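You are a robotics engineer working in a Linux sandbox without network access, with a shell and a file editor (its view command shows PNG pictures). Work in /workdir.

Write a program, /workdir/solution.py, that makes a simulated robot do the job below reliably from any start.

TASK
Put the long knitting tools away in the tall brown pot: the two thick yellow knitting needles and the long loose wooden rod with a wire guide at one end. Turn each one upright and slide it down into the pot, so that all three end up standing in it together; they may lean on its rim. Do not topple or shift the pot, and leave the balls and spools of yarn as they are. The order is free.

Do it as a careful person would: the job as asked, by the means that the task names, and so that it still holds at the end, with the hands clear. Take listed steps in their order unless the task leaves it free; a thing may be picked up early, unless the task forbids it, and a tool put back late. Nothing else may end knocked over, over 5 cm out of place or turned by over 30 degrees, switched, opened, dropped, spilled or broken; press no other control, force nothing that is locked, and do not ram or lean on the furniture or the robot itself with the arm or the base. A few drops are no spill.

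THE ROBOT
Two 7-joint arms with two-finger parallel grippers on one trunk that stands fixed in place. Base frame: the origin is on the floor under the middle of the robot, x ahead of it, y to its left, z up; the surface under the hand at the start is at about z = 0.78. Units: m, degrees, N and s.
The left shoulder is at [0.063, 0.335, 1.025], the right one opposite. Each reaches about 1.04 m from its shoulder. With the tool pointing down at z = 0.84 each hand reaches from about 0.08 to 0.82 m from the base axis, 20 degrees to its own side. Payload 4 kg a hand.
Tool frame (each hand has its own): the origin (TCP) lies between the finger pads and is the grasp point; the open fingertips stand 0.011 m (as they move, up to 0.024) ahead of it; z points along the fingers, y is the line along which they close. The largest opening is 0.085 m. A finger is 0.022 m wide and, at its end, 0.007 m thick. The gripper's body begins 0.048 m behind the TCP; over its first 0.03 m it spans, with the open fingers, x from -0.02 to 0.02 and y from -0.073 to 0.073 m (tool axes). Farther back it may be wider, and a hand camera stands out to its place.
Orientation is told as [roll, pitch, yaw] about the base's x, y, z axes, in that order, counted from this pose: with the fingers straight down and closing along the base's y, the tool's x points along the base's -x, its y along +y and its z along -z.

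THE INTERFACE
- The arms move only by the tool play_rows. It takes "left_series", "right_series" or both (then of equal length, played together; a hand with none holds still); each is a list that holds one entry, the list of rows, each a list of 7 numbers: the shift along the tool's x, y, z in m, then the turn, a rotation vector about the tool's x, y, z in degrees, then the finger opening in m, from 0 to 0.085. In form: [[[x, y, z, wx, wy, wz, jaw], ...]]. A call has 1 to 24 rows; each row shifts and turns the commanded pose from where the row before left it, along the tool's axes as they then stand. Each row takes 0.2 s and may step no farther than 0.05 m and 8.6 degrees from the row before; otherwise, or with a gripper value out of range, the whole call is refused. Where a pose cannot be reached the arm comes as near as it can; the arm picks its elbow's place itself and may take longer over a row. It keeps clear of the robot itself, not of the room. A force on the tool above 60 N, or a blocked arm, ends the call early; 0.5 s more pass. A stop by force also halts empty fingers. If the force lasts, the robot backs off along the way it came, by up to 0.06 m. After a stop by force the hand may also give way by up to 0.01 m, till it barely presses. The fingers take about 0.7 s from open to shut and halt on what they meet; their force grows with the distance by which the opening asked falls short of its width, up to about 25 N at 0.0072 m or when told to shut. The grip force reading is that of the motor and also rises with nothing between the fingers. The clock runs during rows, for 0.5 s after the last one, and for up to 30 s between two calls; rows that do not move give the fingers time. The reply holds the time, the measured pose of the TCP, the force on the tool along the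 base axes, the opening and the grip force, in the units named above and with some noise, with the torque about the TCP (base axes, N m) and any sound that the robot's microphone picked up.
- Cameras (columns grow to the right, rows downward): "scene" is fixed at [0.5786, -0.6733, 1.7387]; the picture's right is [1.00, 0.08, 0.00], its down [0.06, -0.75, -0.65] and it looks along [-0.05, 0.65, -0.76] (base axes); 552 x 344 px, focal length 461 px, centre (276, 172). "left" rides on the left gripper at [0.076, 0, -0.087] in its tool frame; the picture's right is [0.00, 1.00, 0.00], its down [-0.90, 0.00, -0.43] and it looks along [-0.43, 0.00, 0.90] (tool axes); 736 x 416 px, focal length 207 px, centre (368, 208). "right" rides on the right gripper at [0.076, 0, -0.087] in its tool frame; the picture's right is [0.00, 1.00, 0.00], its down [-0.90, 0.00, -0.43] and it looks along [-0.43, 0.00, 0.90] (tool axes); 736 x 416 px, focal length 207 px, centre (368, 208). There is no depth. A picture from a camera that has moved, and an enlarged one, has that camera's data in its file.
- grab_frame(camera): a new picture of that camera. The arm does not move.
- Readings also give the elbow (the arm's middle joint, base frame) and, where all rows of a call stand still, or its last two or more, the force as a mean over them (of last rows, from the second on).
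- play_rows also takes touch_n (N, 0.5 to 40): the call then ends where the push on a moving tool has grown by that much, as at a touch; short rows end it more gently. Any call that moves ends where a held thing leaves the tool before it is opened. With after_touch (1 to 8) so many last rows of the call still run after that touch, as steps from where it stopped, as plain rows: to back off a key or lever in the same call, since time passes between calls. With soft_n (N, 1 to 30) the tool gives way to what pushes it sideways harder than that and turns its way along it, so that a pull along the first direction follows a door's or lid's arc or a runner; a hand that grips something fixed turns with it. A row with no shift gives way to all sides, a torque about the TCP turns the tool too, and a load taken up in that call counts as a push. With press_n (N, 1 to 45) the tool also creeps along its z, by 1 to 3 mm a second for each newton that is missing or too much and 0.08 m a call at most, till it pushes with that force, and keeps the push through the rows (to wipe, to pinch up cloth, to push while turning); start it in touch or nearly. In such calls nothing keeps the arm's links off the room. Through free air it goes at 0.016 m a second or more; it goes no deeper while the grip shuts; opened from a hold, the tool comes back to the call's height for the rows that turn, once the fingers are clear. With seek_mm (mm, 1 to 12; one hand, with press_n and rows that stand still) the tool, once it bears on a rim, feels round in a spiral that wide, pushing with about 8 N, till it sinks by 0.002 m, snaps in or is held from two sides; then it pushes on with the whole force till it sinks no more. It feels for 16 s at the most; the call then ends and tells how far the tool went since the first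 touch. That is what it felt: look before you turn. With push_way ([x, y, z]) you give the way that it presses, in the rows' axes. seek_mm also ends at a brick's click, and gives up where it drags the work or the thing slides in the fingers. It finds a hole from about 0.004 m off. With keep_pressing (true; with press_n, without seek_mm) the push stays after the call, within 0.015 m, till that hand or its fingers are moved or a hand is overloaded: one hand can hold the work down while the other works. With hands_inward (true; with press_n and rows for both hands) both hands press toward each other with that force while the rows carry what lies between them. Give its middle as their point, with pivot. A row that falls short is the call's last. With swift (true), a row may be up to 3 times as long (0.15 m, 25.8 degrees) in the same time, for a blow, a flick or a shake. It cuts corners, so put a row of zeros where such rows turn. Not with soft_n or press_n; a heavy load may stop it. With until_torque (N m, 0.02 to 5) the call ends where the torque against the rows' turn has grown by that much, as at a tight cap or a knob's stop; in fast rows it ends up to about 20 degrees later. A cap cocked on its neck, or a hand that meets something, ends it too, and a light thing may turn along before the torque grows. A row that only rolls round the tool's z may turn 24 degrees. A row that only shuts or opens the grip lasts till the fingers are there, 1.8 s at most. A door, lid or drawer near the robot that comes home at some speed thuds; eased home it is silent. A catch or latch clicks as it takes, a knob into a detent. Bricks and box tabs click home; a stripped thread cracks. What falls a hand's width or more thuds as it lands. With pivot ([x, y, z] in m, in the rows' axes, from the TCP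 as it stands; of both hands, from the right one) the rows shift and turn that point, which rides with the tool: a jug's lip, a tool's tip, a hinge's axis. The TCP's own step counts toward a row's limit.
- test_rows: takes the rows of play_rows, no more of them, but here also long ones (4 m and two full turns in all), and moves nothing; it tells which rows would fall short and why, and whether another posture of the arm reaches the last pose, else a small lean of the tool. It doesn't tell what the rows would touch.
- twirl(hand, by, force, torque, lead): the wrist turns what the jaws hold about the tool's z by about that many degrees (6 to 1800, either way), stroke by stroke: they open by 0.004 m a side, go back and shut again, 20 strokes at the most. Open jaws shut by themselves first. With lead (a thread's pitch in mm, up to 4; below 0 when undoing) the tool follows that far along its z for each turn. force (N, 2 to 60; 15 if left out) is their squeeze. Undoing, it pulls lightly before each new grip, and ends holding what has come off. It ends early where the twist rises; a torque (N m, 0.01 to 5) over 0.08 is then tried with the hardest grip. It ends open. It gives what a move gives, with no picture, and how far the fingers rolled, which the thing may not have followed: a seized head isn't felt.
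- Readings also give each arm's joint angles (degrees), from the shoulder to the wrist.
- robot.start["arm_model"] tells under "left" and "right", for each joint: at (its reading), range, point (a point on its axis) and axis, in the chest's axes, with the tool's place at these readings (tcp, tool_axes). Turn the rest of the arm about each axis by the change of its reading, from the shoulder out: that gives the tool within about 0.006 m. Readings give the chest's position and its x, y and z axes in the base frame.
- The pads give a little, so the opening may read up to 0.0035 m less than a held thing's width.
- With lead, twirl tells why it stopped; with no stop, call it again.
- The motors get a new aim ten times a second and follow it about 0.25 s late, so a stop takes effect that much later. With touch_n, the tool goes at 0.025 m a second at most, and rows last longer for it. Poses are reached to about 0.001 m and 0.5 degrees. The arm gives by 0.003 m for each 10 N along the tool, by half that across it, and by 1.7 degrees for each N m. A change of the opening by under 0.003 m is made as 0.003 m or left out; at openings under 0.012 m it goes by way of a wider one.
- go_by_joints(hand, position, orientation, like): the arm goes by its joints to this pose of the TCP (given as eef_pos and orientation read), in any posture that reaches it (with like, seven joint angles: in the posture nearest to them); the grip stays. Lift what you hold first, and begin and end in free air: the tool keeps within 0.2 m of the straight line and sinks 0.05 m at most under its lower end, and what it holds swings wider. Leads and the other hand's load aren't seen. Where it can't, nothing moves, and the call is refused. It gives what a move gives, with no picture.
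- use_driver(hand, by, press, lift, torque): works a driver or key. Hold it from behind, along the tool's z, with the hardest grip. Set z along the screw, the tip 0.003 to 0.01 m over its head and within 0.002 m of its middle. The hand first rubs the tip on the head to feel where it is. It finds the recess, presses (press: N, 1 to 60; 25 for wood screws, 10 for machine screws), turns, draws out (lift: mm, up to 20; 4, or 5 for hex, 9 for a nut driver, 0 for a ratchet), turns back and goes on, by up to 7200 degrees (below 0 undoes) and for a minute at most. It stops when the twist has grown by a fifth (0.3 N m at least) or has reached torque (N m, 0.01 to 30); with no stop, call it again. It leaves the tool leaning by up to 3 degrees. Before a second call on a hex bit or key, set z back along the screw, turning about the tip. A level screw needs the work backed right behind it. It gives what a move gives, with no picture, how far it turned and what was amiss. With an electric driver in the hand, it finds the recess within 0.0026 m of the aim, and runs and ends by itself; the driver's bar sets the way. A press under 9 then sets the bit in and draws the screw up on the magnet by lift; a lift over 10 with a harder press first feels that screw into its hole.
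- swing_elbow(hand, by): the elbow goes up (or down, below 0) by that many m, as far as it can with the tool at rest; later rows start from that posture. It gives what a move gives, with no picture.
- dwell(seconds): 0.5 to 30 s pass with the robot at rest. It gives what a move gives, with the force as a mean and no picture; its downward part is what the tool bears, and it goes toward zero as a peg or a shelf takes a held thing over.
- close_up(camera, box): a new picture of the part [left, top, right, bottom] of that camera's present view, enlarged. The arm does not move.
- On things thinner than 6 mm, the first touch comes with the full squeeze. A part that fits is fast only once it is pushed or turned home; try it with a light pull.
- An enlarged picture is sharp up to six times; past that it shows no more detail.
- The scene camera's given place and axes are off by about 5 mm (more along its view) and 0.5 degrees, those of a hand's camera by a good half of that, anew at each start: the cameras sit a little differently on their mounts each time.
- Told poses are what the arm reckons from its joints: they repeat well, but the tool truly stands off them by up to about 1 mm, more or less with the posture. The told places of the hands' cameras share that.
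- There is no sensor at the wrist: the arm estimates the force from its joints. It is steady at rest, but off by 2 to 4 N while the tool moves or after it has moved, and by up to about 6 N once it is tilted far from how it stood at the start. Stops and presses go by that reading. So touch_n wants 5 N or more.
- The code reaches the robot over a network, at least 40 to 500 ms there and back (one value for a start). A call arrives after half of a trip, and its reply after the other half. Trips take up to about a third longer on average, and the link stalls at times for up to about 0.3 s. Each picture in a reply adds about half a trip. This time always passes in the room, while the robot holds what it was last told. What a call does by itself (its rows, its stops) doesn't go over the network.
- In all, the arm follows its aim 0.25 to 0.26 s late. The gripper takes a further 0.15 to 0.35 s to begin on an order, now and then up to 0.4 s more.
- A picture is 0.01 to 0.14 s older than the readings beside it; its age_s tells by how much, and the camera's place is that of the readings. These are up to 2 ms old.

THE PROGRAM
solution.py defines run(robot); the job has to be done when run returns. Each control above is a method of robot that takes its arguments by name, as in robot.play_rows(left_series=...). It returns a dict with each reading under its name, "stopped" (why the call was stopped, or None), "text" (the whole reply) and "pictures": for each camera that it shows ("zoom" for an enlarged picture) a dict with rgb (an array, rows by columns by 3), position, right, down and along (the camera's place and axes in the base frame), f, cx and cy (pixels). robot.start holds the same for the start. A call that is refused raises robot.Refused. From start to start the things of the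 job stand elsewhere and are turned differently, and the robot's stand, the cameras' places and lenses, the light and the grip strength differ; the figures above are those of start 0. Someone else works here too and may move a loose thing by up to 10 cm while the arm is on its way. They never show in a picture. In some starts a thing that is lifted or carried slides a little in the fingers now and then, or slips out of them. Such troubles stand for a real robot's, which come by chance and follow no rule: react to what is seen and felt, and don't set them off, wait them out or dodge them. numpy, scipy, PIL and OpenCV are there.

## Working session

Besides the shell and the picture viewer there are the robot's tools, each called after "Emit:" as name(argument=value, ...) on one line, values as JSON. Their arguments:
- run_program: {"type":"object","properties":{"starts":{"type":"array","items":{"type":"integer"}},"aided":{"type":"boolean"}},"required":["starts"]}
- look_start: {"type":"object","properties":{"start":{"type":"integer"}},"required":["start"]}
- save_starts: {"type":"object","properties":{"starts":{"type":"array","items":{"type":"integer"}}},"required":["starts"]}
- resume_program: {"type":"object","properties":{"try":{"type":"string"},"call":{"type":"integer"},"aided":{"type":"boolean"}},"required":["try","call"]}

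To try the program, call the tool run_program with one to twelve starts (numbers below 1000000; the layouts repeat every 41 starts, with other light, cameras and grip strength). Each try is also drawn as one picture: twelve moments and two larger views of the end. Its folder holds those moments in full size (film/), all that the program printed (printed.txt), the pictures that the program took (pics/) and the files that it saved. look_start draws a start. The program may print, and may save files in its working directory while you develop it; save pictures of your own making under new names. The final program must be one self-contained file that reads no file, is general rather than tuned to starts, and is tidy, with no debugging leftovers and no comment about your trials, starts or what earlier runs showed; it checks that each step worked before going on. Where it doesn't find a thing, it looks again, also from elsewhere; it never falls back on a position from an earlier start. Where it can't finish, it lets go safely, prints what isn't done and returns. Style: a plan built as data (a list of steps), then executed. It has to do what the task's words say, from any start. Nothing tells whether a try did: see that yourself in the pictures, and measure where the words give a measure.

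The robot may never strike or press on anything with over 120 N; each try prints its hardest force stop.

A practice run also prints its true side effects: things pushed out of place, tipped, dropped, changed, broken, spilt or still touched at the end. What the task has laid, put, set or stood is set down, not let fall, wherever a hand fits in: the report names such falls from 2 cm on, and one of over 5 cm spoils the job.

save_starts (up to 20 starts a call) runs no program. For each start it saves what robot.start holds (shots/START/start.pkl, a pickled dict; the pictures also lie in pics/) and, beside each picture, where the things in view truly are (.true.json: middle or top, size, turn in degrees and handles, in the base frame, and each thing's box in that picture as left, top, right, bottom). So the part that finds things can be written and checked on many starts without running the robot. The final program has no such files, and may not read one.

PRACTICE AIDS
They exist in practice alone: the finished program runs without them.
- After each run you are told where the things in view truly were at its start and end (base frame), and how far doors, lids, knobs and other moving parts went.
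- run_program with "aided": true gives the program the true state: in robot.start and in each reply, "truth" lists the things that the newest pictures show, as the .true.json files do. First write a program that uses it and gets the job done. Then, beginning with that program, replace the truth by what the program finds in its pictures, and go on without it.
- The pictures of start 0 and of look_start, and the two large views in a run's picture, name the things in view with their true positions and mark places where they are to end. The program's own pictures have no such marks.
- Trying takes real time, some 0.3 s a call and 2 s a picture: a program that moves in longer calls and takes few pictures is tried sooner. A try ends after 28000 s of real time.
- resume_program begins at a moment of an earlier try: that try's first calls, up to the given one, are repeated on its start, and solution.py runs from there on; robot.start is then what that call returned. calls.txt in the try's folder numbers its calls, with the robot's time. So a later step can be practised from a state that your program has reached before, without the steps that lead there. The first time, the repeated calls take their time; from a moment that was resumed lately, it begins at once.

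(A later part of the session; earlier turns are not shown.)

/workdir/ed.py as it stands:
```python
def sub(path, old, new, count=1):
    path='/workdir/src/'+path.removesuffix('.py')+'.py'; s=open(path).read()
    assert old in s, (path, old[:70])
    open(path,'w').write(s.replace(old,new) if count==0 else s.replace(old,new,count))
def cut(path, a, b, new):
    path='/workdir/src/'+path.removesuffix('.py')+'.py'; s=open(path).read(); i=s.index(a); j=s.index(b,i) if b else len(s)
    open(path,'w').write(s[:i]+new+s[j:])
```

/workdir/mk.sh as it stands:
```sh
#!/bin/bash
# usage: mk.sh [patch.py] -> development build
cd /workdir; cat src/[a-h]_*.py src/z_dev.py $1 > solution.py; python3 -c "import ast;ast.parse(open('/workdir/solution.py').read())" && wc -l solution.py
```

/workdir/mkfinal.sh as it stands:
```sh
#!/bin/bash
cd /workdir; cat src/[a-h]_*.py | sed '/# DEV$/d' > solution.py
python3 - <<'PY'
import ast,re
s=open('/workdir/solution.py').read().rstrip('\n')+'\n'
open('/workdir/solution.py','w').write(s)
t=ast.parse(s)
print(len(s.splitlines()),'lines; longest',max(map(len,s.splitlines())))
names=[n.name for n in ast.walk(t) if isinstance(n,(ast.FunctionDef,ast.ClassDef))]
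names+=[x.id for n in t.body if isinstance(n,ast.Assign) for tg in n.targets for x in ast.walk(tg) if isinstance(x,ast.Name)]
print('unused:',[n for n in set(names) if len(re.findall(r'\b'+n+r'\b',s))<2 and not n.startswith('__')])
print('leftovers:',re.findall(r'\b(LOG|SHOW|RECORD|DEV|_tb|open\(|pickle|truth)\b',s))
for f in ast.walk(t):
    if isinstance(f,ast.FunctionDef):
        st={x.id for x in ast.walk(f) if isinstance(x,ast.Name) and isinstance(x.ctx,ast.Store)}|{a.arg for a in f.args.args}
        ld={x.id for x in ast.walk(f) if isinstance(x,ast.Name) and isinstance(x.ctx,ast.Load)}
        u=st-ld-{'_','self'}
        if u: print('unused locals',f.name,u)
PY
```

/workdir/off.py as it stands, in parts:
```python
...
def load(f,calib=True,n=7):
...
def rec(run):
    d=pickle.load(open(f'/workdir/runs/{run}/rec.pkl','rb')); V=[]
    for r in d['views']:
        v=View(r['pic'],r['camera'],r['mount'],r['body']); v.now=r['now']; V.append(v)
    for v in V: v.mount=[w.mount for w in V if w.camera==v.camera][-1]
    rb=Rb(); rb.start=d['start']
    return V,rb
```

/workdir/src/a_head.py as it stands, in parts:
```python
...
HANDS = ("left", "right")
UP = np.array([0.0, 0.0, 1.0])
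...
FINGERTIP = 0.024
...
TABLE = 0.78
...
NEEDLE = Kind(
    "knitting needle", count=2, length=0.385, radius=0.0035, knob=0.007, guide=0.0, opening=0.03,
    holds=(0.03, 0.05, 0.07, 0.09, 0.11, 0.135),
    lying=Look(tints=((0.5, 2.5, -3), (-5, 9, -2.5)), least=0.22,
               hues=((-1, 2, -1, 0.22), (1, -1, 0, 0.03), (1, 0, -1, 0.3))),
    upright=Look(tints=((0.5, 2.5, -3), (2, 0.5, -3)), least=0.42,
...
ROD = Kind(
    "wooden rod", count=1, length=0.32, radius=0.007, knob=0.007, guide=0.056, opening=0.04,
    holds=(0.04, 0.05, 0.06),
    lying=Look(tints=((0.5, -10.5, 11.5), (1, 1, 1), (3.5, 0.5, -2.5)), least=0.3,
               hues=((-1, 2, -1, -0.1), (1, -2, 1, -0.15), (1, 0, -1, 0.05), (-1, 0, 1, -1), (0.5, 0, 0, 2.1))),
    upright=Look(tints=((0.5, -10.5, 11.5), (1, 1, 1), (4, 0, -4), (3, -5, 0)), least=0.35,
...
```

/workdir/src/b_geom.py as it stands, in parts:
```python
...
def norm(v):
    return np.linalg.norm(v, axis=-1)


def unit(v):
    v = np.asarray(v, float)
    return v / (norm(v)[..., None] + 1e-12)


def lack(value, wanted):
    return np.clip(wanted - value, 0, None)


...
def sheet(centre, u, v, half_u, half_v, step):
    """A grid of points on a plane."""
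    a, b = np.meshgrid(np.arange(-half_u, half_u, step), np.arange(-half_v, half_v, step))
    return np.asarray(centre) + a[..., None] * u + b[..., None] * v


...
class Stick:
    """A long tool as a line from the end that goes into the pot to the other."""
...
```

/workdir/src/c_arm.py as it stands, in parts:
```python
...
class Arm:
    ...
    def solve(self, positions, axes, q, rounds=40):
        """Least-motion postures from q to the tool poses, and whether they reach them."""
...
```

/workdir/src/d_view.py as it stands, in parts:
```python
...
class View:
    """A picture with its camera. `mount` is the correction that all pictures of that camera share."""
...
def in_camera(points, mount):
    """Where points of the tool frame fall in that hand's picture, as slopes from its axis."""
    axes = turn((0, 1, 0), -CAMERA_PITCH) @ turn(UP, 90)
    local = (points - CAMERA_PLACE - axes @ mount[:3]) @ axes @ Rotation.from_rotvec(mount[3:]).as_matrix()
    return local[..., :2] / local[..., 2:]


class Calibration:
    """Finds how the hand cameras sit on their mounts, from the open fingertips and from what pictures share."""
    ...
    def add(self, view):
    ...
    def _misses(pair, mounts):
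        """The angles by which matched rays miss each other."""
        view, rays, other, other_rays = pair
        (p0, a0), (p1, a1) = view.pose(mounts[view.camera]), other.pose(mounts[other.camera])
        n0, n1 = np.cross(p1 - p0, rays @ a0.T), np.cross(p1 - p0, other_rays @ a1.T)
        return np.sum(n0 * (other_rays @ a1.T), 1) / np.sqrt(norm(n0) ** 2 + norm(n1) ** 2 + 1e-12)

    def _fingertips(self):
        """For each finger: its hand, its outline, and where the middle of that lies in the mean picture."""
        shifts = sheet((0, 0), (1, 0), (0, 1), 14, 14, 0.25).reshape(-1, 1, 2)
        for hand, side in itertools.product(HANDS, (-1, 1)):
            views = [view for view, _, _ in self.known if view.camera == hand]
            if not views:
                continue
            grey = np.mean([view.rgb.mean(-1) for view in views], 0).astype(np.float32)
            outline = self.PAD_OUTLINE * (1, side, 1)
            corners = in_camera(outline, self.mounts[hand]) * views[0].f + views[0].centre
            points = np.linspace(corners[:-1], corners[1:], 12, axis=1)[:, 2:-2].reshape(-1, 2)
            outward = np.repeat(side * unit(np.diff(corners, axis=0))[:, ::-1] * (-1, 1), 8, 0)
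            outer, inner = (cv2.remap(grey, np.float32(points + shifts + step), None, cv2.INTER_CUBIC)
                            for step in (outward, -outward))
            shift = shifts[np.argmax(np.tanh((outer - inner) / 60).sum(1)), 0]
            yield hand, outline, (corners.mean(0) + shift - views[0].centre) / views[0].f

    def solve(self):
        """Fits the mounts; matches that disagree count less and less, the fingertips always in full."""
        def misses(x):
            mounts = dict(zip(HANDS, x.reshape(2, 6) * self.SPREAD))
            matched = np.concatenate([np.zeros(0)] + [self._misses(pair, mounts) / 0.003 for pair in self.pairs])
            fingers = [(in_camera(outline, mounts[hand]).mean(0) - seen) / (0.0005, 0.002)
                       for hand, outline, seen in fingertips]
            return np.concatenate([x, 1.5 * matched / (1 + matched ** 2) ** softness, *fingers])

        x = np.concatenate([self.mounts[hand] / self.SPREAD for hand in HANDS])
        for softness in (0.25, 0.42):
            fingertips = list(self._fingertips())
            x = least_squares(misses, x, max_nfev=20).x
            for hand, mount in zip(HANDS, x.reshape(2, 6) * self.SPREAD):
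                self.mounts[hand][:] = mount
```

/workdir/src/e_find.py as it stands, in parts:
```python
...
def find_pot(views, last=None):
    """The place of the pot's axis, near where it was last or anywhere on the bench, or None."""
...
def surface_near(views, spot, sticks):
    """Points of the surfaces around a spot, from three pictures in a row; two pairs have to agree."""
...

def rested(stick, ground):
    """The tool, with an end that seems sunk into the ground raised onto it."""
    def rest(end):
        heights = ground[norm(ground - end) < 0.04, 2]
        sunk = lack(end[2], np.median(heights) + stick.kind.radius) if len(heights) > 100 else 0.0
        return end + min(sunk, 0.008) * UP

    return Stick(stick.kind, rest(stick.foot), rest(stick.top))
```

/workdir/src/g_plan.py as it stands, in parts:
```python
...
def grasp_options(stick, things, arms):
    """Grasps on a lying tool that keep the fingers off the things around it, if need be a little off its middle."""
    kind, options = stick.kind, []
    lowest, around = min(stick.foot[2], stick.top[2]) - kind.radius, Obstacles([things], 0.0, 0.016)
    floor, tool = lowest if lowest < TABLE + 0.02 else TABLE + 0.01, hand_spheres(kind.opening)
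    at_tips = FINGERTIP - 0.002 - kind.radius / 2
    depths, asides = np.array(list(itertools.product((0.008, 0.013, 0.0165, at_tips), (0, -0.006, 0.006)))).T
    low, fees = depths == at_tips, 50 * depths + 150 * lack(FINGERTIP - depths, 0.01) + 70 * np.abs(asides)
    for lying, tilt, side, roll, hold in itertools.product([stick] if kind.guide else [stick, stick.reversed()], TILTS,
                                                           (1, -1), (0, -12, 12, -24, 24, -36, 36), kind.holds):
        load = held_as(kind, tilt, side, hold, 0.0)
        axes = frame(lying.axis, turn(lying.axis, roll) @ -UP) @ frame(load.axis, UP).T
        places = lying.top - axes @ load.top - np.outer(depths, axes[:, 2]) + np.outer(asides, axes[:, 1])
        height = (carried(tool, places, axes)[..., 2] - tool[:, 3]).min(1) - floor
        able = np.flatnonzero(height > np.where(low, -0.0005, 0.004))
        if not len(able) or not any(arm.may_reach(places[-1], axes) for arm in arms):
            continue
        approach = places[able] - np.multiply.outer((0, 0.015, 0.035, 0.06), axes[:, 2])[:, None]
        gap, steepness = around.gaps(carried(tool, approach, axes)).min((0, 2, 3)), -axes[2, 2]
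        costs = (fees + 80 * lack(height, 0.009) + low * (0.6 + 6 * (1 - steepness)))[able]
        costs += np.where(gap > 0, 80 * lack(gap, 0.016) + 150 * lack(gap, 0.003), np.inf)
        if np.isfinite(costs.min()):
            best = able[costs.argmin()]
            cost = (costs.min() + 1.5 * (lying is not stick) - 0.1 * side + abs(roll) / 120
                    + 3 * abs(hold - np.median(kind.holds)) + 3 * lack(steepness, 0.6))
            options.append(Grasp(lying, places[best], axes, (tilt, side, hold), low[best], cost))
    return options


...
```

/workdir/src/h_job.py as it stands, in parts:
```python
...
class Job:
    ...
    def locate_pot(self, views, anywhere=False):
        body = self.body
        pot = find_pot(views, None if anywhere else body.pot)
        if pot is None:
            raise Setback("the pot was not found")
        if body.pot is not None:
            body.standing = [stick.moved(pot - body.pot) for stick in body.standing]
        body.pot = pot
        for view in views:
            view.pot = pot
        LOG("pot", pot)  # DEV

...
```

```bash
cd /workdir && cat > t72.py <<'E'
import pickle,glob,numpy as np
out={}
for f in sorted(glob.glob('runs/*/rec.pkl')):
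    d=pickle.load(open(f,'rb')); key=f.split('/')[1]; st=key.split('_')[1]
    if len(d['views'])<9 or any(k.endswith('_'+st) for k in out): continue
    out[key]=[dict(pic=r['pic'],camera=r['camera'],body=r['body']) for r in d['views'][:9]]
pickle.dump(out,open('first9.pkl','wb')); print(len(out))
E
python3 t72.py
cat > t73.py <<'E'
import off,sys,cv2,itertools
from off import *
D=pickle.load(open('first9.pkl','rb'))
OUT=Calibration.PAD_OUTLINE
shifts=sheet((0,0),(1,0),(0,1),18,18,0.25); S=shifts.reshape(-1,1,2)
def maps(pics,side):
    f=pics[0]['f']; c=np.array([pics[0]['cx'],pics[0]['cy']])-.5
    corners=in_camera(OUT*(1,side,1),np.zeros(6))*f+c
    points=np.linspace(corners[:-1],corners[1:],12,axis=1)[:,2:-2].reshape(-1,2)
    outward=np.repeat(side*unit(np.diff(corners,axis=0))[:,::-1]*(-1,1),8,0)
    def step(im,k=1.0): 
        a,b=(cv2.remap(im,np.float32(points+S+s*k),None,cv2.INTER_CUBIC) for s in (outward,-outward)); return a-b
    grey=np.mean([np.asarray(p['rgb']).mean(-1) for p in pics],0).astype(np.float32)
    old=np.tanh(step(grey)/60).sum(1)
    steps=[step(np.float32(p['rgb'])) for p in pics]
    new=np.mean([np.tanh(norm(s)/120).sum(1) for s in steps],0)
    new2=np.mean([np.tanh(norm(s)/200).sum(1) for s in steps],0)
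    return old,new,new2
R={}
for k,vs in D.items():
    for hand in HANDS:
        pics=[r['pic'] for r in vs[:6] if r['camera']==hand]
        M=[maps(pics,s) for s in (-1,1)]
        R[k,hand]=np.array([[S[np.argmax(M[s][m]),0] for s in (0,1)] for m in range(3)])
pickle.dump(R,open('tips.pkl','wb'))
A=np.array(list(R.values()))
for m in range(3):
    dy=A[:,m,0,1]-A[:,m,1,1]; print(m,'dy',np.percentile(np.abs(dy),[50,80,90,95,98,100]),'bias vs old',np.median(A[:,m]-A[:,0],0).ravel())
print('shift mean',A[:,1].mean(0).ravel(),'std',A[:,1].std(0).ravel(),'max',np.abs(A[:,1]).max(0).ravel())
for k,a in R.items():
    if np.abs(a-a[0]).max()>1.3: print(k,*a.reshape(3,4))
E
time python3 t73.py
```

```text
111
0 dy [0.75 3.5  4.25 4.75 5.5  6.5 ] bias vs old [0. 0. 0. 0.]
1 dy [0.5   1.    1.225 1.25  1.5   5.25 ] bias vs old [ 0.  -0.5  0.   0. ]
2 dy [0.5   1.    1.25  1.25  2.645 4.75 ] bias vs old [ 0.    -0.5    0.     0.125]
shift mean [-0.494  2.502  0.816  2.492] std [3.611 3.268 3.886 3.317] max [10.   15.   13.75 15.  ]
('010_start0', 'left') [-9.25  1.   -2.5   1.75] [-9.25 -0.25 -2.5   0.  ] [-9.25 -0.25 -2.5   0.  ]
('010_start1', 'left') [-1.5   4.75  3.25  0.75] [-1.25  3.5   3.5   3.  ] [-1.5   3.75  3.5   3.  ]
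('012_start10', 'left') [4.75 4.   4.   1.5 ] [4.75 3.25 4.   3.  ] [4.75 3.25 4.   3.  ]
('012_start11', 'left') [1.75 4.25 1.25 3.5 ] [1.5  6.5  1.5  6.25] [1.5  6.75 1.5  6.25]
('012_start19', 'left') [ 0.   3.   0.  -0.5] [0.   2.25 0.25 2.25] [0.   2.25 0.25 2.25]
('013_start2', 'left') [ 4.75  5.75 -0.5   0.  ] [ 4.75  4.75 -1.25  4.25] [ 4.5   4.75 -1.    4.5 ]
('013_start3', 'left') [ 2.75  1.75  2.25 -3.  ] [ 2.75  0.5   2.5  -0.25] [2.75 0.75 2.5  0.  ]
('013_start4', 'left') [-4.75  1.25 -3.75 -1.5 ] [-4.5   0.   -3.75  1.25] [-4.5   0.   -3.75  1.25]
('013_start5', 'right') [3.5 1.  1.  1. ] [ 3.75  0.5   0.5  -2.5 ] [ 3.75  0.5   0.5  -2.25]
('013_start6', 'left') [-4.5   2.75 -2.25  4.  ] [-4.5   1.25 -1.75  2.  ] [-4.5   1.25 -1.75  2.  ]
('013_start7', 'left') [-0.5  3.5 -2.5  3.5] [-0.5   2.25 -2.    2.  ] [-0.5   2.25 -2.    2.  ]
('013_start8', 'left') [0.   6.   1.5  5.25] [0.5  4.75 1.75 3.75] [0.25 4.75 1.75 3.75]
('013_start9', 'left') [ 3.75  0.75  5.   -1.5 ] [3.75 0.5  5.   0.5 ] [3.75 0.5  5.25 0.5 ]
('014_start13', 'left') [2.   6.25 4.   1.25] [2.25 4.75 4.5  4.75] [2.   4.75 4.5  4.75]
('014_start14', 'left') [-0.75  2.5   0.75 -1.25] [-0.5   1.    1.25  1.25] [-0.5   1.25  1.25  1.25]
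('014_start15', 'left') [ 4.25 -4.75 -3.25 -4.25] [ 3.75 -2.   -3.25 -2.  ] [ 3.75 -2.   -3.5  -1.75]
('014_start16', 'left') [-2.75 -1.25 -1.   -4.5 ] [-2.75 -1.75 -0.75 -2.25] [-2.5  -1.75 -0.75 -2.  ]
('016_start17', 'left') [-6.75  4.    1.25  4.75] [-6.5   3.75  1.    3.25] [-6.5   4.    1.    3.25]
('016_start18', 'left') [-3.75  4.    1.    5.  ] [-3.75  2.75  1.25  3.5 ] [-3.75  2.75  1.25  3.5 ]
('016_start20', 'left') [-4.5   8.25 -2.    3.5 ] [-4.25  7.25 -1.75  6.75] [-4.25  7.25 -2.    6.75]
('016_start22', 'left') [-0.25  1.    4.    1.5 ] [ 0.   -0.25  3.25 -0.25] [ 0.    0.    3.5  -0.25]
('016_start23', 'left') [ 2.75 10.5   2.5  11.  ] [3.   9.   4.   8.75] [2.75 9.25 4.   9.  ]
('017_start24', 'left') [-0.5   6.75  1.25  2.5 ] [-0.5   5.75  1.5   5.  ] [-0.5   5.75  1.5   5.  ]
('017_start25', 'left') [ 7.    2.25  2.5  -1.25] [7.   1.75 1.75 2.  ] [6.75 1.75 1.75 1.75]
('017_start26', 'left') [ 2.75 -4.75 -2.5  -8.25] [ 2.75 -5.75 -2.25 -5.5 ] [ 2.75 -5.75 -2.25 -5.5 ]
('017_start27', 'left') [ 3.5  -0.5  -0.75 -3.5 ] [ 3.75 -0.75 -0.25 -1.5 ] [ 4.25  0.   -1.25 -1.  ]
('017_start27', 'right') [-2.5   2.   -5.75  1.75] [-2.5   1.75 -5.75  1.75] [-2.25  0.5  -6.    2.  ]
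('017_start28', 'left') [5.   7.25 3.5  4.5 ] [5.   6.75 3.75 6.75] [5.   7.   3.75 7.  ]
('017_start29', 'left') [-1.    3.75  4.25  1.  ] [-1.   3.   4.5  3.5] [-1.    3.25  4.5   3.5 ]
('017_start29', 'right') [ 2.25  5.75 -2.5   2.75] [ 2.25  5.5  -2.25  5.75] [ 2.5   2.25 -2.25  5.75]
('018_start41', 'left') [-8.    1.75 -3.75 -2.25] [-8.    0.75 -3.5   0.  ] [-8.    0.75 -3.5   0.  ]
('018_start42', 'left') [ 1.25  0.75  1.25 -3.5 ] [ 1.25 -0.25  1.5  -1.  ] [ 1.25 -0.25  1.5  -0.75]
('018_start43', 'left') [1.25 0.5  1.25 1.  ] [ 1.5  -0.5   1.75 -1.  ] [ 1.5  -0.5   1.75 -1.  ]
('018_start44', 'left') [3.   5.5  9.   0.75] [3.25 4.   9.25 3.25] [3.25 3.75 9.25 3.25]
('018_start45', 'left') [ 1.75  2.75  0.25 -1.5 ] [1.75 1.75 0.5  1.5 ] [1.75 1.75 0.5  1.75]
('018_start46', 'left') [ 2.    1.75  1.   -2.75] [2.25 0.25 1.5  0.  ] [2.25 0.25 1.5  0.25]
('018_start46', 'right') [4.5  3.25 3.   3.25] [4.5 3.  3.  3. ] [4.5  3.   2.75 0.75]
('018_start48', 'left') [-0.25  2.5   3.25 -1.75] [-0.25  1.25  3.25  1.  ] [-0.25  1.25  3.25  1.25]
('019_start49', 'left') [ 4.25 -3.   -2.5  -3.5 ] [ 4.   -0.5  -3.25  0.  ] [ 4.   -0.5  -3.   -0.25]
('019_start50', 'left') [-1.25 -3.75 -3.   -3.25] [-1.5  -0.75 -2.75 -0.25] [-1.5  -0.75 -2.5  -0.25]
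('019_start51', 'left') [ 2.5  -6.25 -5.25 -6.5 ] [ 2.25 -3.5  -4.75 -3.25] [ 2.25 -3.5  -4.75 -3.25]
('019_start51', 'right') [3.75 3.25 2.75 0.75] [4.   3.25 2.   4.25] [3.75 3.25 2.   4.25]
('019_start52', 'left') [-8.5   6.5  -0.75  4.75] [-7.5   5.   -0.75  3.75] [-8.    5.   -0.75  4.  ]
('019_start53', 'left') [ 1.75  3.5   6.   -0.5 ] [1.75 3.25 6.5  2.  ] [1.75 3.25 6.5  2.25]
('019_start53', 'right') [ 4.75 -0.5   1.25 -2.  ] [ 5.   -1.    1.25 -2.  ] [ 5.   -1.    0.75 -5.25]
('019_start54', 'left') [-4.75  4.25 -4.25  9.  ] [-5.25  6.25 -3.75  7.  ] [-5.25  6.5  -3.75  7.25]
('019_start55', 'left') [-4.    6.    5.5   6.75] [-3.75  4.75  5.5   5.25] [-3.75  4.75  5.5   5.25]
('019_start56', 'left') [ 1.25  1.25  0.25 -3.  ] [ 1.25  0.25  0.5  -0.25] [1.25 0.   0.5  0.  ]
('019_start57', 'left') [ 1.    0.25  3.75 -2.25] [ 1.25  0.    4.25 -0.25] [ 1.25  0.    4.25 -0.25]
('019_start58', 'left') [-1.    1.   -2.25  2.  ] [-1.    0.5  -1.75  0.25] [-1.    0.5  -1.75  0.25]
('019_start59', 'left') [ 0.25 -3.   -2.75 -1.75] [ 0.25 -4.25 -1.75 -3.75] [ 0.25 -4.25 -2.   -3.5 ]
('019_start60', 'left') [ 0.   -5.25 -4.25 -5.5 ] [-0.25 -2.75 -4.   -2.5 ] [ 0.   -5.25 -4.25 -2.75]
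('019_start60', 'right') [-3.5 -3.  -8.5  1. ] [-3.75  0.75 -8.5   1.25] [-2.75  1.5  -8.75  1.  ]
('020_start61', 'left') [-9.5   4.75 -3.5   0.5 ] [-9.25  3.25 -3.75  3.75] [-9.25  3.25 -3.75  3.75]
('020_start61', 'right') [4.25 5.   2.25 4.5 ] [4.5  4.75 2.   4.5 ] [4.25 5.   0.75 5.  ]
('020_start62', 'left') [-4.75 13.25  6.25 12.75] [-4.75 12.25  6.   11.25] [-4.75 12.25  6.25 11.25]
('020_start62', 'right') [2.25 6.25 0.75 6.75] [2.25 6.25 1.   6.5 ] [2.5  4.5  0.5  4.75]
('020_start63', 'left') [-2.25 -1.   -3.25 -3.  ] [-2.25 -1.25 -2.75 -0.75] [-2.5  -1.   -2.75 -0.75]
('020_start64', 'left') [-1.25  1.25 -1.25 -2.5 ] [-1.25  0.   -1.    0.  ] [-1.25  0.   -1.    0.25]
('020_start65', 'left') [ 1.25  6.   -1.    0.5 ] [ 1.25  4.75 -0.5   4.5 ] [ 1.25  4.75 -0.5   4.5 ]
('020_start67', 'left') [ 0.   -3.    0.25 -6.25] [ 0.25 -4.25  0.5  -3.75] [ 0.25 -4.25  0.5  -3.75]
('020_start68', 'left') [-8.    6.25 -0.75  7.75] [-8.    6.   -0.75  6.25] [-7.75  6.   -0.75  6.25]
('020_start69', 'left') [-2.    0.75 -1.75 -3.25] [-1.75 -0.25 -1.5  -0.25] [-1.75 -0.5  -1.75  0.  ]
('020_start71', 'left') [ 2.25  3.75  4.5  -0.5 ] [2.25 3.   4.75 1.75] [2.25 3.   4.75 2.  ]
('020_start93', 'left') [-6.25  2.5  -1.5   6.  ] [-6.25  5.   -1.5   5.  ] [-6.25  4.75 -1.5   5.  ]
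('021_start101', 'left') [-2.5  -0.25 -4.25  4.25] [-2.75  3.   -4.5   3.25] [-2.75  3.   -4.5   3.25]
('021_start30', 'left') [ 2.    0.    3.   -2.75] [ 2.   -1.    3.   -0.25] [ 2.25 -1.    3.25 -0.25]
('021_start30', 'right') [-0.75  4.75 -5.    4.75] [-0.5   4.5  -5.    4.75] [-0.25  2.5  -4.75  4.75]
('021_start83', 'left') [ 1.   -0.75 -4.   -2.  ] [ 0.75  1.25 -3.75  1.25] [ 0.75  1.5  -3.75  1.5 ]
('021_start86', 'left') [-0.5   5.    2.75  0.25] [-0.25  3.    3.    3.25] [-0.25  3.    3.    3.25]
('021_start89', 'left') [ 3.    2.75  4.25 -2.  ] [3.  1.5 3.5 1. ] [3.  1.5 3.5 1. ]
('021_start92', 'left') [ 5.5   2.25  7.75 -1.25] [5.75 1.25 8.   1.  ] [5.75 1.25 8.   1.  ]
('021_start95', 'left') [ 0.25 -3.   -3.75  2.75] [-0.5   0.5  -3.25  1.  ] [-0.5   0.5  -3.25  1.  ]
('021_start98', 'left') [-1.5  3.5  1.  -0.5] [-1.25  3.25  1.5   2.5 ] [-1.25  3.25  1.5   2.5 ]
('022_start111', 'left') [ 0.25  4.   -3.5   0.5 ] [ 0.5   2.75 -3.    2.75] [ 1.25  3.5  -3.    2.75]
('022_start112', 'left') [-2.25  6.    7.5   6.  ] [-2.25  5.    7.5   4.25] [-2.25  5.    7.5   4.25]
('022_start133', 'left') [-1.75 -0.25 -4.   -3.5 ] [-1.75 -1.25 -3.75 -0.25] [-1.75 -1.25 -3.75 -0.25]
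('022_start134', 'left') [3.   1.5  4.75 0.75] [3.   3.75 5.   2.75] [3.   3.75 5.   3.  ]
('022_start134', 'right') [-2.5  -2.25 -3.5  -0.25] [-3.   -0.25 -3.5  -0.25] [-2.75  0.   -3.75 -0.5 ]
('022_start142', 'left') [ 4.25 -6.5  -2.75 -4.5 ] [ 3.75 -2.25 -3.25 -2.  ] [ 3.75 -2.25 -3.25 -2.  ]
('022_start84', 'left') [-2.    0.75 -2.5   0.25] [-2.   -0.25 -1.75 -1.25] [-2.   -0.25 -1.75 -1.25]
('022_start91', 'left') [-3.75  0.75 -3.5  -2.5 ] [-3.5   0.   -3.25 -1.25] [-3.5  0.  -2.5 -0.5]
('022_start94', 'left') [-4.5   9.75  2.75 11.  ] [-4.5   9.5   2.5   9.25] [-4.5   9.5   2.5   9.25]
('022_start96', 'left') [-5.5  0.  -2.5 -4.5] [-5.5  -1.   -2.   -1.25] [-5.5  -1.   -2.   -1.25]
('023_start132', 'left') [-1.25  3.    1.75 -0.5 ] [-1.25  2.    2.25  2.5 ] [-1.25  2.    2.5   2.5 ]
('023_start137', 'left') [2.5 8.5 4.5 6.5] [2.75 7.5  4.75 8.75] [2.75 7.5  4.75 8.75]
('023_start137', 'right') [-2.  -2.5 -6.   0. ] [-2.25  0.   -6.25  0.  ] [-2.25  0.   -6.25  0.25]
('023_start143', 'left') [-3.75 -1.5   1.25  2.75] [-3.75  0.75  1.25  1.75] [-3.75  1.    1.25  1.5 ]
('023_start152', 'right') [ 8.75 -3.    2.5  -6.5 ] [ 8.75 -3.25  1.75 -3.5 ] [ 8.75 -3.25  1.75 -3.5 ]
('023_start153', 'left') [2.   7.75 5.5  3.5 ] [2.   6.5  6.   6.25] [2.   6.75 6.   6.25]
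('023_start174', 'left') [0.5 4.5 4.5 1.5] [0.5  3.75 4.5  3.5 ] [0.5  3.75 4.5  3.5 ]
('023_start174', 'right') [3.75 6.25 6.25 3.5 ] [4.   5.75 6.5  5.75] [3.75 6.   6.75 6.  ]
('023_start175', 'left') [-3.    2.5   1.25  7.75] [-3.25  5.    1.    6.5 ] [-3.25  5.    1.25  6.5 ]
('023_start183', 'left') [ 1.75  1.    2.75 -2.5 ] [2.25 0.   3.25 0.  ] [2.25 0.   3.25 0.  ]
('024_start123', 'left') [ 4.25 -1.25 -1.5  -2.  ] [ 4.    1.75 -1.75  1.75] [ 4.    1.75 -1.75  2.  ]
('024_start145', 'left') [6.25 6.   6.5  3.25] [6.25 5.   7.   5.5 ] [6.25 5.   7.   5.5 ]
('024_start165', 'left') [-2.5   4.   -1.25 -0.5 ] [-2.25  3.   -0.75  2.75] [-2.25  3.   -0.75  2.75]
('024_start194', 'left') [-2.25 -2.5  -8.   -2.5 ] [-2.75  0.5  -7.75  0.  ] [-2.75  0.5  -7.5   0.25]
('024_start216', 'left') [ 4.    6.    2.25 -0.5 ] [4.   4.75 2.75 3.  ] [3.75 5.   2.5  3.  ]
('024_start224', 'left') [-0.75  7.75  2.75  3.75] [-0.5   6.    3.25  6.25] [-0.5   6.    3.25  6.5 ]
('024_start235', 'left') [-5.75  6.75  4.5   7.  ] [-5.75  5.25  4.5   5.25] [-5.75  5.25  4.5   5.25]
('024_start257', 'left') [ 2.5 -5.5 -1.5 -7.5] [ 2.25 -4.   -1.5  -5.25] [ 2.25 -4.   -1.25 -5.  ]
('024_start257', 'right') [-3.25  4.75 -4.25  7.5 ] [-3.5   7.75 -4.5   7.25] [-3.25  7.75 -4.5   7.25]
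('024_start265', 'left') [ 2.75  1.5  -3.    2.25] [ 2.25  4.75 -2.75  5.  ] [ 2.5   4.75 -2.75  5.  ]
('025_start287', 'left') [0.5 5.5 1.  0. ] [0.75 4.25 0.5  5.  ] [0.75 4.25 0.5  5.  ]
('025_start290', 'left') [-4.25  1.75  0.    2.5 ] [-4.   0.5  0.5  1. ] [-4.25  0.75  0.5   1.  ]
('025_start292', 'left') [-6.    7.25 -2.    8.  ] [-5.75  6.   -1.5   6.25] [-5.75  6.   -1.5   6.25]
('025_start294', 'left') [3.5  7.25 5.75 1.75] [3.75 6.   5.75 5.  ] [3.5  6.   5.75 5.  ]
('025_start296', 'left') [-4.   -1.25  0.   -4.25] [-4.   -1.25  0.25 -1.75] [-4.   -1.25  0.25 -1.75]
('025_start299', 'left') [-2.5  -1.25 -4.5  -3.5 ] [-2.25 -1.5  -4.   -1.25] [-1.25 -0.75 -4.   -1.  ]
('025_start302', 'left') [-4.    8.75  1.    8.  ] [-4.    7.5   1.75  6.25] [-4.    7.5   1.75  6.5 ]
('025_start305', 'left') [2.75 5.   2.75 0.5 ] [2.75 3.75 3.25 4.  ] [2.75 3.75 3.25 4.  ]
('025_start307', 'left') [-0.25 -2.25 -2.5  -2.5 ] [-0.25  0.   -2.5   0.  ] [-0.25  0.   -2.5   0.25]
('025_start310', 'left') [-5.25 -0.75 -8.75 -1.  ] [-5.   -2.25 -7.75 -2.75] [-5.   -2.25 -7.75 -2.75]
('025_start313', 'left') [5.   5.75 4.   1.25] [5.25 4.5  4.5  4.25] [5.25 4.5  4.5  4.5 ]
('025_start313', 'right') [2.   6.25 4.75 5.25] [2.25 6.   4.75 4.75] [2.25 6.   4.5  3.25]
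('025_start316', 'left') [-1.    1.   -3.25 -3.25] [-0.75  0.   -2.75 -0.25] [-0.75  0.25 -2.75  0.  ]
real	1m10.783s
user	1m17.582s
sys	0m7.433s
```

```bash
cd /workdir && python3 - <<'E'
from ed import *
cut('d_view','    def _fingertips(self):','    def solve(self):','''    def _finger_edges(self, views, outline, shifts):
        """How well a finger's outline, at each shift from its told place, falls on edges in the pictures."""
        corners = in_camera(outline, np.zeros(6)) * views[0].f + views[0].centre
        points = np.linspace(corners[:-1], corners[1:], 12, axis=1)[:, 2:-2].reshape(-1, 2) + shifts.reshape(-1, 1, 2)
        across, total = np.repeat(unit(np.diff(corners, axis=0))[:, ::-1] * (-1, 1), 8, 0), 0
        for view in views:
            outer, inner = (cv2.remap(np.float32(view.rgb), np.float32(points + step), None, cv2.INTER_CUBIC)
                            for step in (across, -across))
            total += np.tanh(norm(outer - inner) / 120).sum(1) / len(views)
        return total.reshape(shifts.shape[:2])

    def _fingertips(self, hand):
        """For each finger of a hand: its outline, and where the middle of that lies in the pictures. The two are
        looked for together, since they show at about the same height."""
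        views = [view for view, _, _ in self.known if view.camera == hand]
        if not views:
            return []
        shifts = sheet((0, 2), (1, 0), (0, 1), 16, 16, 0.25)
        outlines, drops = [self.PAD_OUTLINE * (1, side, 1) for side in (-1, 1)], shifts[:, 0, 1]
        scores = [self._finger_edges(views, outline, shifts) - (norm(shifts) / 10) ** 2 for outline in outlines]
        together = scores[0].max(1)[:, None] + scores[1].max(1) - 0.3 * (drops[:, None] - drops) ** 2
        rows = np.unravel_index(np.argmax(together), together.shape)
        return [(hand, outline, in_camera(outline, np.zeros(6)).mean(0) + shifts[row, score[row].argmax()] / views[0].f)
                for outline, score, row in zip(outlines, scores, rows)]

''')
sub('d_view','''        x = np.concatenate([self.mounts[hand] / self.SPREAD for hand in HANDS])
        for softness in (0.25, 0.42):
            fingertips = list(self._fingertips())
            x = least_squares(misses, x, max_nfev=20).x
            for hand, mount in zip(HANDS, x.reshape(2, 6) * self.SPREAD):
                self.mounts[hand][:] = mount
''','''        x, fingertips = np.zeros(12), [finger for hand in HANDS for finger in self._fingertips(hand)]
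        for softness in (0.25, 0.42):
            x = least_squares(misses, x, max_nfev=20).x
        for hand, mount in zip(HANDS, x.reshape(2, 6) * self.SPREAD):
            self.mounts[hand][:] = mount
''')
E
cat > t74.py <<'E'
import off,sys,time
from off import *
D=pickle.load(open('first9.pkl','rb')); R={}; T=pickle.load(open('tips.pkl','rb'))
for k,vs in list(D.items())[int(sys.argv[1])::2]:
    cal=Calibration(); V=[View(r['pic'],r['camera'],cal.mounts[r['camera']],r['body']) for r in vs]
    for v in V[:6]: cal.add(v)
    t=time.process_time(); cal.solve(); t=time.process_time()-t
    m1={h:m.copy() for h,m in cal.mounts.items()}
    tips={h:np.array([(s-in_camera(o,np.zeros(6)).mean(0))*V[0].f for _,o,s in cal._fingertips(h)]) for h in HANDS}
    for v in V[6::2]: cal.add(v)
    cal.solve()
    R[k]=dict(m1=m1,m2={h:m.copy() for h,m in cal.mounts.items()},tips=tips,t=t,miss=np.median(np.abs(np.concatenate([cal._misses(p,cal.mounts) for p in cal.pairs]))))
pickle.dump(R,open(f'cal{sys.argv[1]}.pkl','wb'))
E
export OMP_NUM_THREADS=1 OPENBLAS_NUM_THREADS=1; (python3 t74.py 0 & python3 t74.py 1; wait); cat > t75.py <<'E'
import pickle,numpy as np
np.set_printoptions(precision=2,suppress=True,linewidth=200)
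R={**pickle.load(open('cal0.pkl','rb')),**pickle.load(open('cal1.pkl','rb'))}; T=pickle.load(open('tips.pkl','rb'))
u=lambda m:np.r_[m[:3]*1000,np.degrees(m[3:])]
for h in ('left','right'):
    M=np.array([u(r['m2'][h]) for r in R.values()]); M1=np.array([u(r['m1'][h]) for r in R.values()])
    print(h,'mean',M.mean(0),'std',M.std(0),'max',np.abs(M).max(0),'change max',np.abs(M-M1).max(0))
    for k,r in R.items():
        if np.abs(r['tips'][h]-T[k,h][1]).max()>0.8: print(k,h,r['tips'][h].ravel(),T[k,h][1].ravel())
print('time',np.mean([r['t'] for r in R.values()]),'miss',np.percentile([r['miss']*1000 for r in R.values()],[50,90,100]))
print([u(m) for m in R['025_start310']['m2'].values()])
E
python3 t75.py
```

```text
left mean [ 0.09 -1.19  1.14 -0.12 -0.05  0.02] std [1.57 1.54 3.11 0.19 0.21 0.18] max [ 3.88  5.25 12.2   0.56  0.78  0.51] change max [1.04 0.31 0.08 0.16 0.44 0.16]
017_start27 left [ 3.75 -0.75 -1.25 -1.25] [ 3.75 -0.75 -0.25 -1.5 ]
022_start91 left [-3.5   0.   -2.5  -0.25] [-3.5   0.   -3.25 -1.25]
right mean [-0.21 -1.24  0.73 -0.06  0.01 -0.03] std [1.71 1.57 2.97 0.18 0.18 0.24] max [4.3  5.55 8.47 0.49 0.42 0.65] change max [0.46 0.67 0.89 0.11 0.12 0.1 ]
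013_start5 right [3.75 0.5  1.   0.75] [ 3.75  0.5   0.5  -2.5 ]
020_start65 right [ 5.    2.25 -1.25  2.  ] [ 5.    2.25 -0.25  1.5 ]
019_start58 right [ 4.   0.5  0.5 -1.5] [ 4.    1.25  0.25 -4.  ]
time 0.4654768514864865 miss [0.85 1.06 1.3 ]
[array([ 3.79,  0.74, -2.06, -0.09, -0.02,  0.29]), array([-0.3 , -2.16,  1.81,  0.03, -0.2 ,  0.13])]
```

```bash
cd /workdir && cat > t76.py <<'E'
import off,sys,re,glob
from off import *
def nums(s): return np.array([float(x) for x in s.split()])
for f in sorted(glob.glob('runs/02[45]_*/log.txt')):
    run=f.split('/')[1]; V,rb=rec(run); out=[]
    for l in open(f):
        m=re.match(r'\[(\d+) cpu \d+\] close (.*)',l)
        if not m: continue
        n=int(m[1]); st=[Stick(ROD if k=='woo' else NEEDLE,nums(a),nums(b)) for k,a,b in re.findall(r'<(\w+) foot \[([^\]]*)\] top \[([^\]]*)\]',m[2])]
        if len(st)!=1 or n>36: continue
        s=st[0]; views=[V[n-3],V[n-1],V[n-2]]
        if s.kind is NEEDLE: e=min((s.foot,s.top),key=lambda e:e[2]); spot=e+0.1*unit(s.middle-e)
        else: e=min((s.foot,s.top),key=lambda e:e[0]); spot=e+0.04*unit(s.middle-e)
        surf=surface_near(views,spot,st); g=surf[surf[:,2]<=TABLE+0.022]
        r=rested(s,g); 
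        def gr(e):
            h=g[norm(g-e)<0.04,2]; return f"z {e[2]:.3f} n {len(h)} g {np.median(h) if len(h) else 0:.4f}"
        out.append(f"{s.kind.name[:3]} {gr(e)} raise {(r.foot-s.foot)[2]*1000:.1f},{(r.top-s.top)[2]*1000:.1f}")
    print(run,' | '.join(out))
E
python3 t76.py 2>&1 | cut -c1-200
```

```text
024_start123 kni z 0.793 n 882 g 0.7905 raise 1.0,0.0 | woo z 0.789 n 425 g 0.7867 raise 4.7,0.0
024_start145 kni z 0.794 n 867 g 0.7919 raise 1.4,0.0 | woo z 0.786 n 84 g 0.7821 raise 0.0,0.0
024_start165 kni z 0.796 n 1105 g 0.7918 raise 0.0,0.0 | woo z 0.787 n 418 g 0.7863 raise 6.3,0.0
024_start194 kni z 0.786 n 1196 g 0.7902 raise 7.7,0.0 | woo z 0.786 n 104 g 0.7822 raise 0.0,3.2
024_start215 kni z 0.780 n 534 g 0.7910 raise 8.0,0.0 | woo z 0.784 n 93 g 0.7780 raise 0.0,0.0
024_start216 kni z 0.798 n 780 g 0.7918 raise 0.0,0.0 | woo z 0.788 n 375 g 0.7870 raise 6.0,0.0
024_start224 kni z 0.794 n 814 g 0.7906 raise 0.0,0.1 | woo z 0.791 n 415 g 0.7871 raise 3.1,0.0
024_start235 kni z 0.791 n 1210 g 0.7902 raise 2.7,0.0 | woo z 0.787 n 62 g 0.7861 raise 0.0,0.0
024_start257 kni z 0.796 n 721 g 0.7907 raise 0.0,0.0 | woo z 0.786 n 262 g 0.7857 raise 6.7,0.0
024_start265 kni z 0.796 n 1198 g 0.7908 raise 0.0,0.0 | woo z 0.787 n 420 g 0.7849 raise 4.9,0.0
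025_start287 kni z 0.795 n 604 g 0.7929 raise 0.0,1.4 | woo z 0.786 n 101 g 0.7822 raise 0.0,3.2
025_start290 kni z 0.785 n 1064 g 0.7895 raise 8.0,0.0 | woo z 0.787 n 500 g 0.7855 raise 5.5,0.0
025_start292 kni z 0.793 n 601 g 0.7916 raise 0.0,2.1 | woo z 0.787 n 115 g 0.7882 raise 0.0,8.0
025_start294 kni z 0.797 n 960 g 0.7905 raise 0.0,0.0 | woo z 0.786 n 529 g 0.7866 raise 7.6,0.0
025_start296 kni z 0.797 n 885 g 0.7912 raise 0.0,0.0 | woo z 0.784 n 87 g 0.7782 raise 0.0,0.0
025_start299 kni z 0.794 n 965 g 0.7922 raise 1.7,0.0 | woo z 0.784 n 68 g 0.7790 raise 0.0,0.0
025_start302 kni z 0.798 n 977 g 0.7907 raise 0.0,0.0 | woo z 0.788 n 460 g 0.7858 raise 4.8,0.0
025_start305 kni z 0.797 n 938 g 0.7911 raise 0.0,0.0 | woo z 0.788 n 801 g 0.7858 raise 4.8,0.0
025_start307 kni z 0.797 n 982 g 0.7919 raise 0.0,0.0 | woo z 0.787 n 449 g 0.7834 raise 3.4,0.0
025_start310 kni z 0.795 n 923 g 0.7917 raise 0.0,0.2 | woo z 0.809 n 114 g 0.7996 raise 0.0,0.0
025_start313 kni z 0.792 n 969 g 0.7906 raise 2.1,0.0 | woo z 0.787 n 552 g 0.7832 raise 3.2,0.0
025_start316 kni z 0.795 n 919 g 0.7907 raise 0.0,0.0 | woo z 0.788 n 453 g 0.7819 raise 0.9,0.0
```

```bash
cd /workdir && python3 - <<'E'
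from ed import *
cut('e_find','def rested(stick, ground):',None,'''def rested(stick, ground):
    """A needle with an end that seems sunk into a mat, raised onto it. The bare bench is too plain to be ranged."""
    def rest(end):
        heights = ground[norm(ground - end) < 0.04, 2]
        surface = np.median(heights) if len(heights) > 300 and np.median(heights) > TABLE + 0.008 else TABLE
        return end + min(lack(end[2], surface + stick.kind.radius), 0.008) * UP

    return Stick(stick.kind, rest(stick.foot), rest(stick.top)) if stick.kind is NEEDLE else stick


''')
sub('g_plan','''        able = np.flatnonzero(height > np.where(low, -0.0005, 0.004))
''','''        able = np.flatnonzero(np.where(low, height > -0.0005, firm & (height > 0.004)))
''')
sub('g_plan','''    low, fees = depths == at_tips, 50 * depths + 150 * lack(FINGERTIP - depths, 0.01) + 70 * np.abs(asides)
''','''    low, firm = depths == at_tips, FINGERTIP - depths > kind.radius + 0.003
    fees = 50 * depths + 150 * lack(FINGERTIP - depths, 0.01) + 70 * np.abs(asides)
''')
sub('h_job','''        pot = find_pot(views, None if anywhere else body.pot)
        if pot is None:
''','''        pot = find_pot(views) if anywhere else None
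        if pot is None and body.pot is not None:
            pot = find_pot(views, body.pot)
        if pot is None:
''')
E
./mkfinal.sh && ./mk.sh && grep -n "def _fingertips" -A16 src/d_view.py
```

```text
1793 lines; longest 120
unused: []
leftovers: []
1846 solution.py
133:    def _fingertips(self, hand):
134-        """For each finger of a hand: its outline, and where the middle of that lies in the pictures. The two are
135-        looked for together, since they show at about the same height."""
136-        views = [view for view, _, _ in self.known if view.camera == hand]
137-        if not views:
138-            return []
139-        shifts = sheet((0, 2), (1, 0), (0, 1), 16, 16, 0.25)
140-        outlines, drops = [self.PAD_OUTLINE * (1, side, 1) for side in (-1, 1)], shifts[:, 0, 1]
141-        scores = [self._finger_edges(views, outline, shifts) - (norm(shifts) / 10) ** 2 for outline in outlines]
142-        together = scores[0].max(1)[:, None] + scores[1].max(1) - 0.3 * (drops[:, None] - drops) ** 2
143-        rows = np.unravel_index(np.argmax(together), together.shape)
144-        return [(hand, outline, in_camera(outline, np.zeros(6)).mean(0) + shifts[row, score[row].argmax()] / views[0].f)
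145-                for outline, score, row in zip(outlines, scores, rows)]
146-
147-    def solve(self):
148-        """Fits the mounts; matches that disagree count less and less, the fingertips always in full."""
149-        def misses(x):
```

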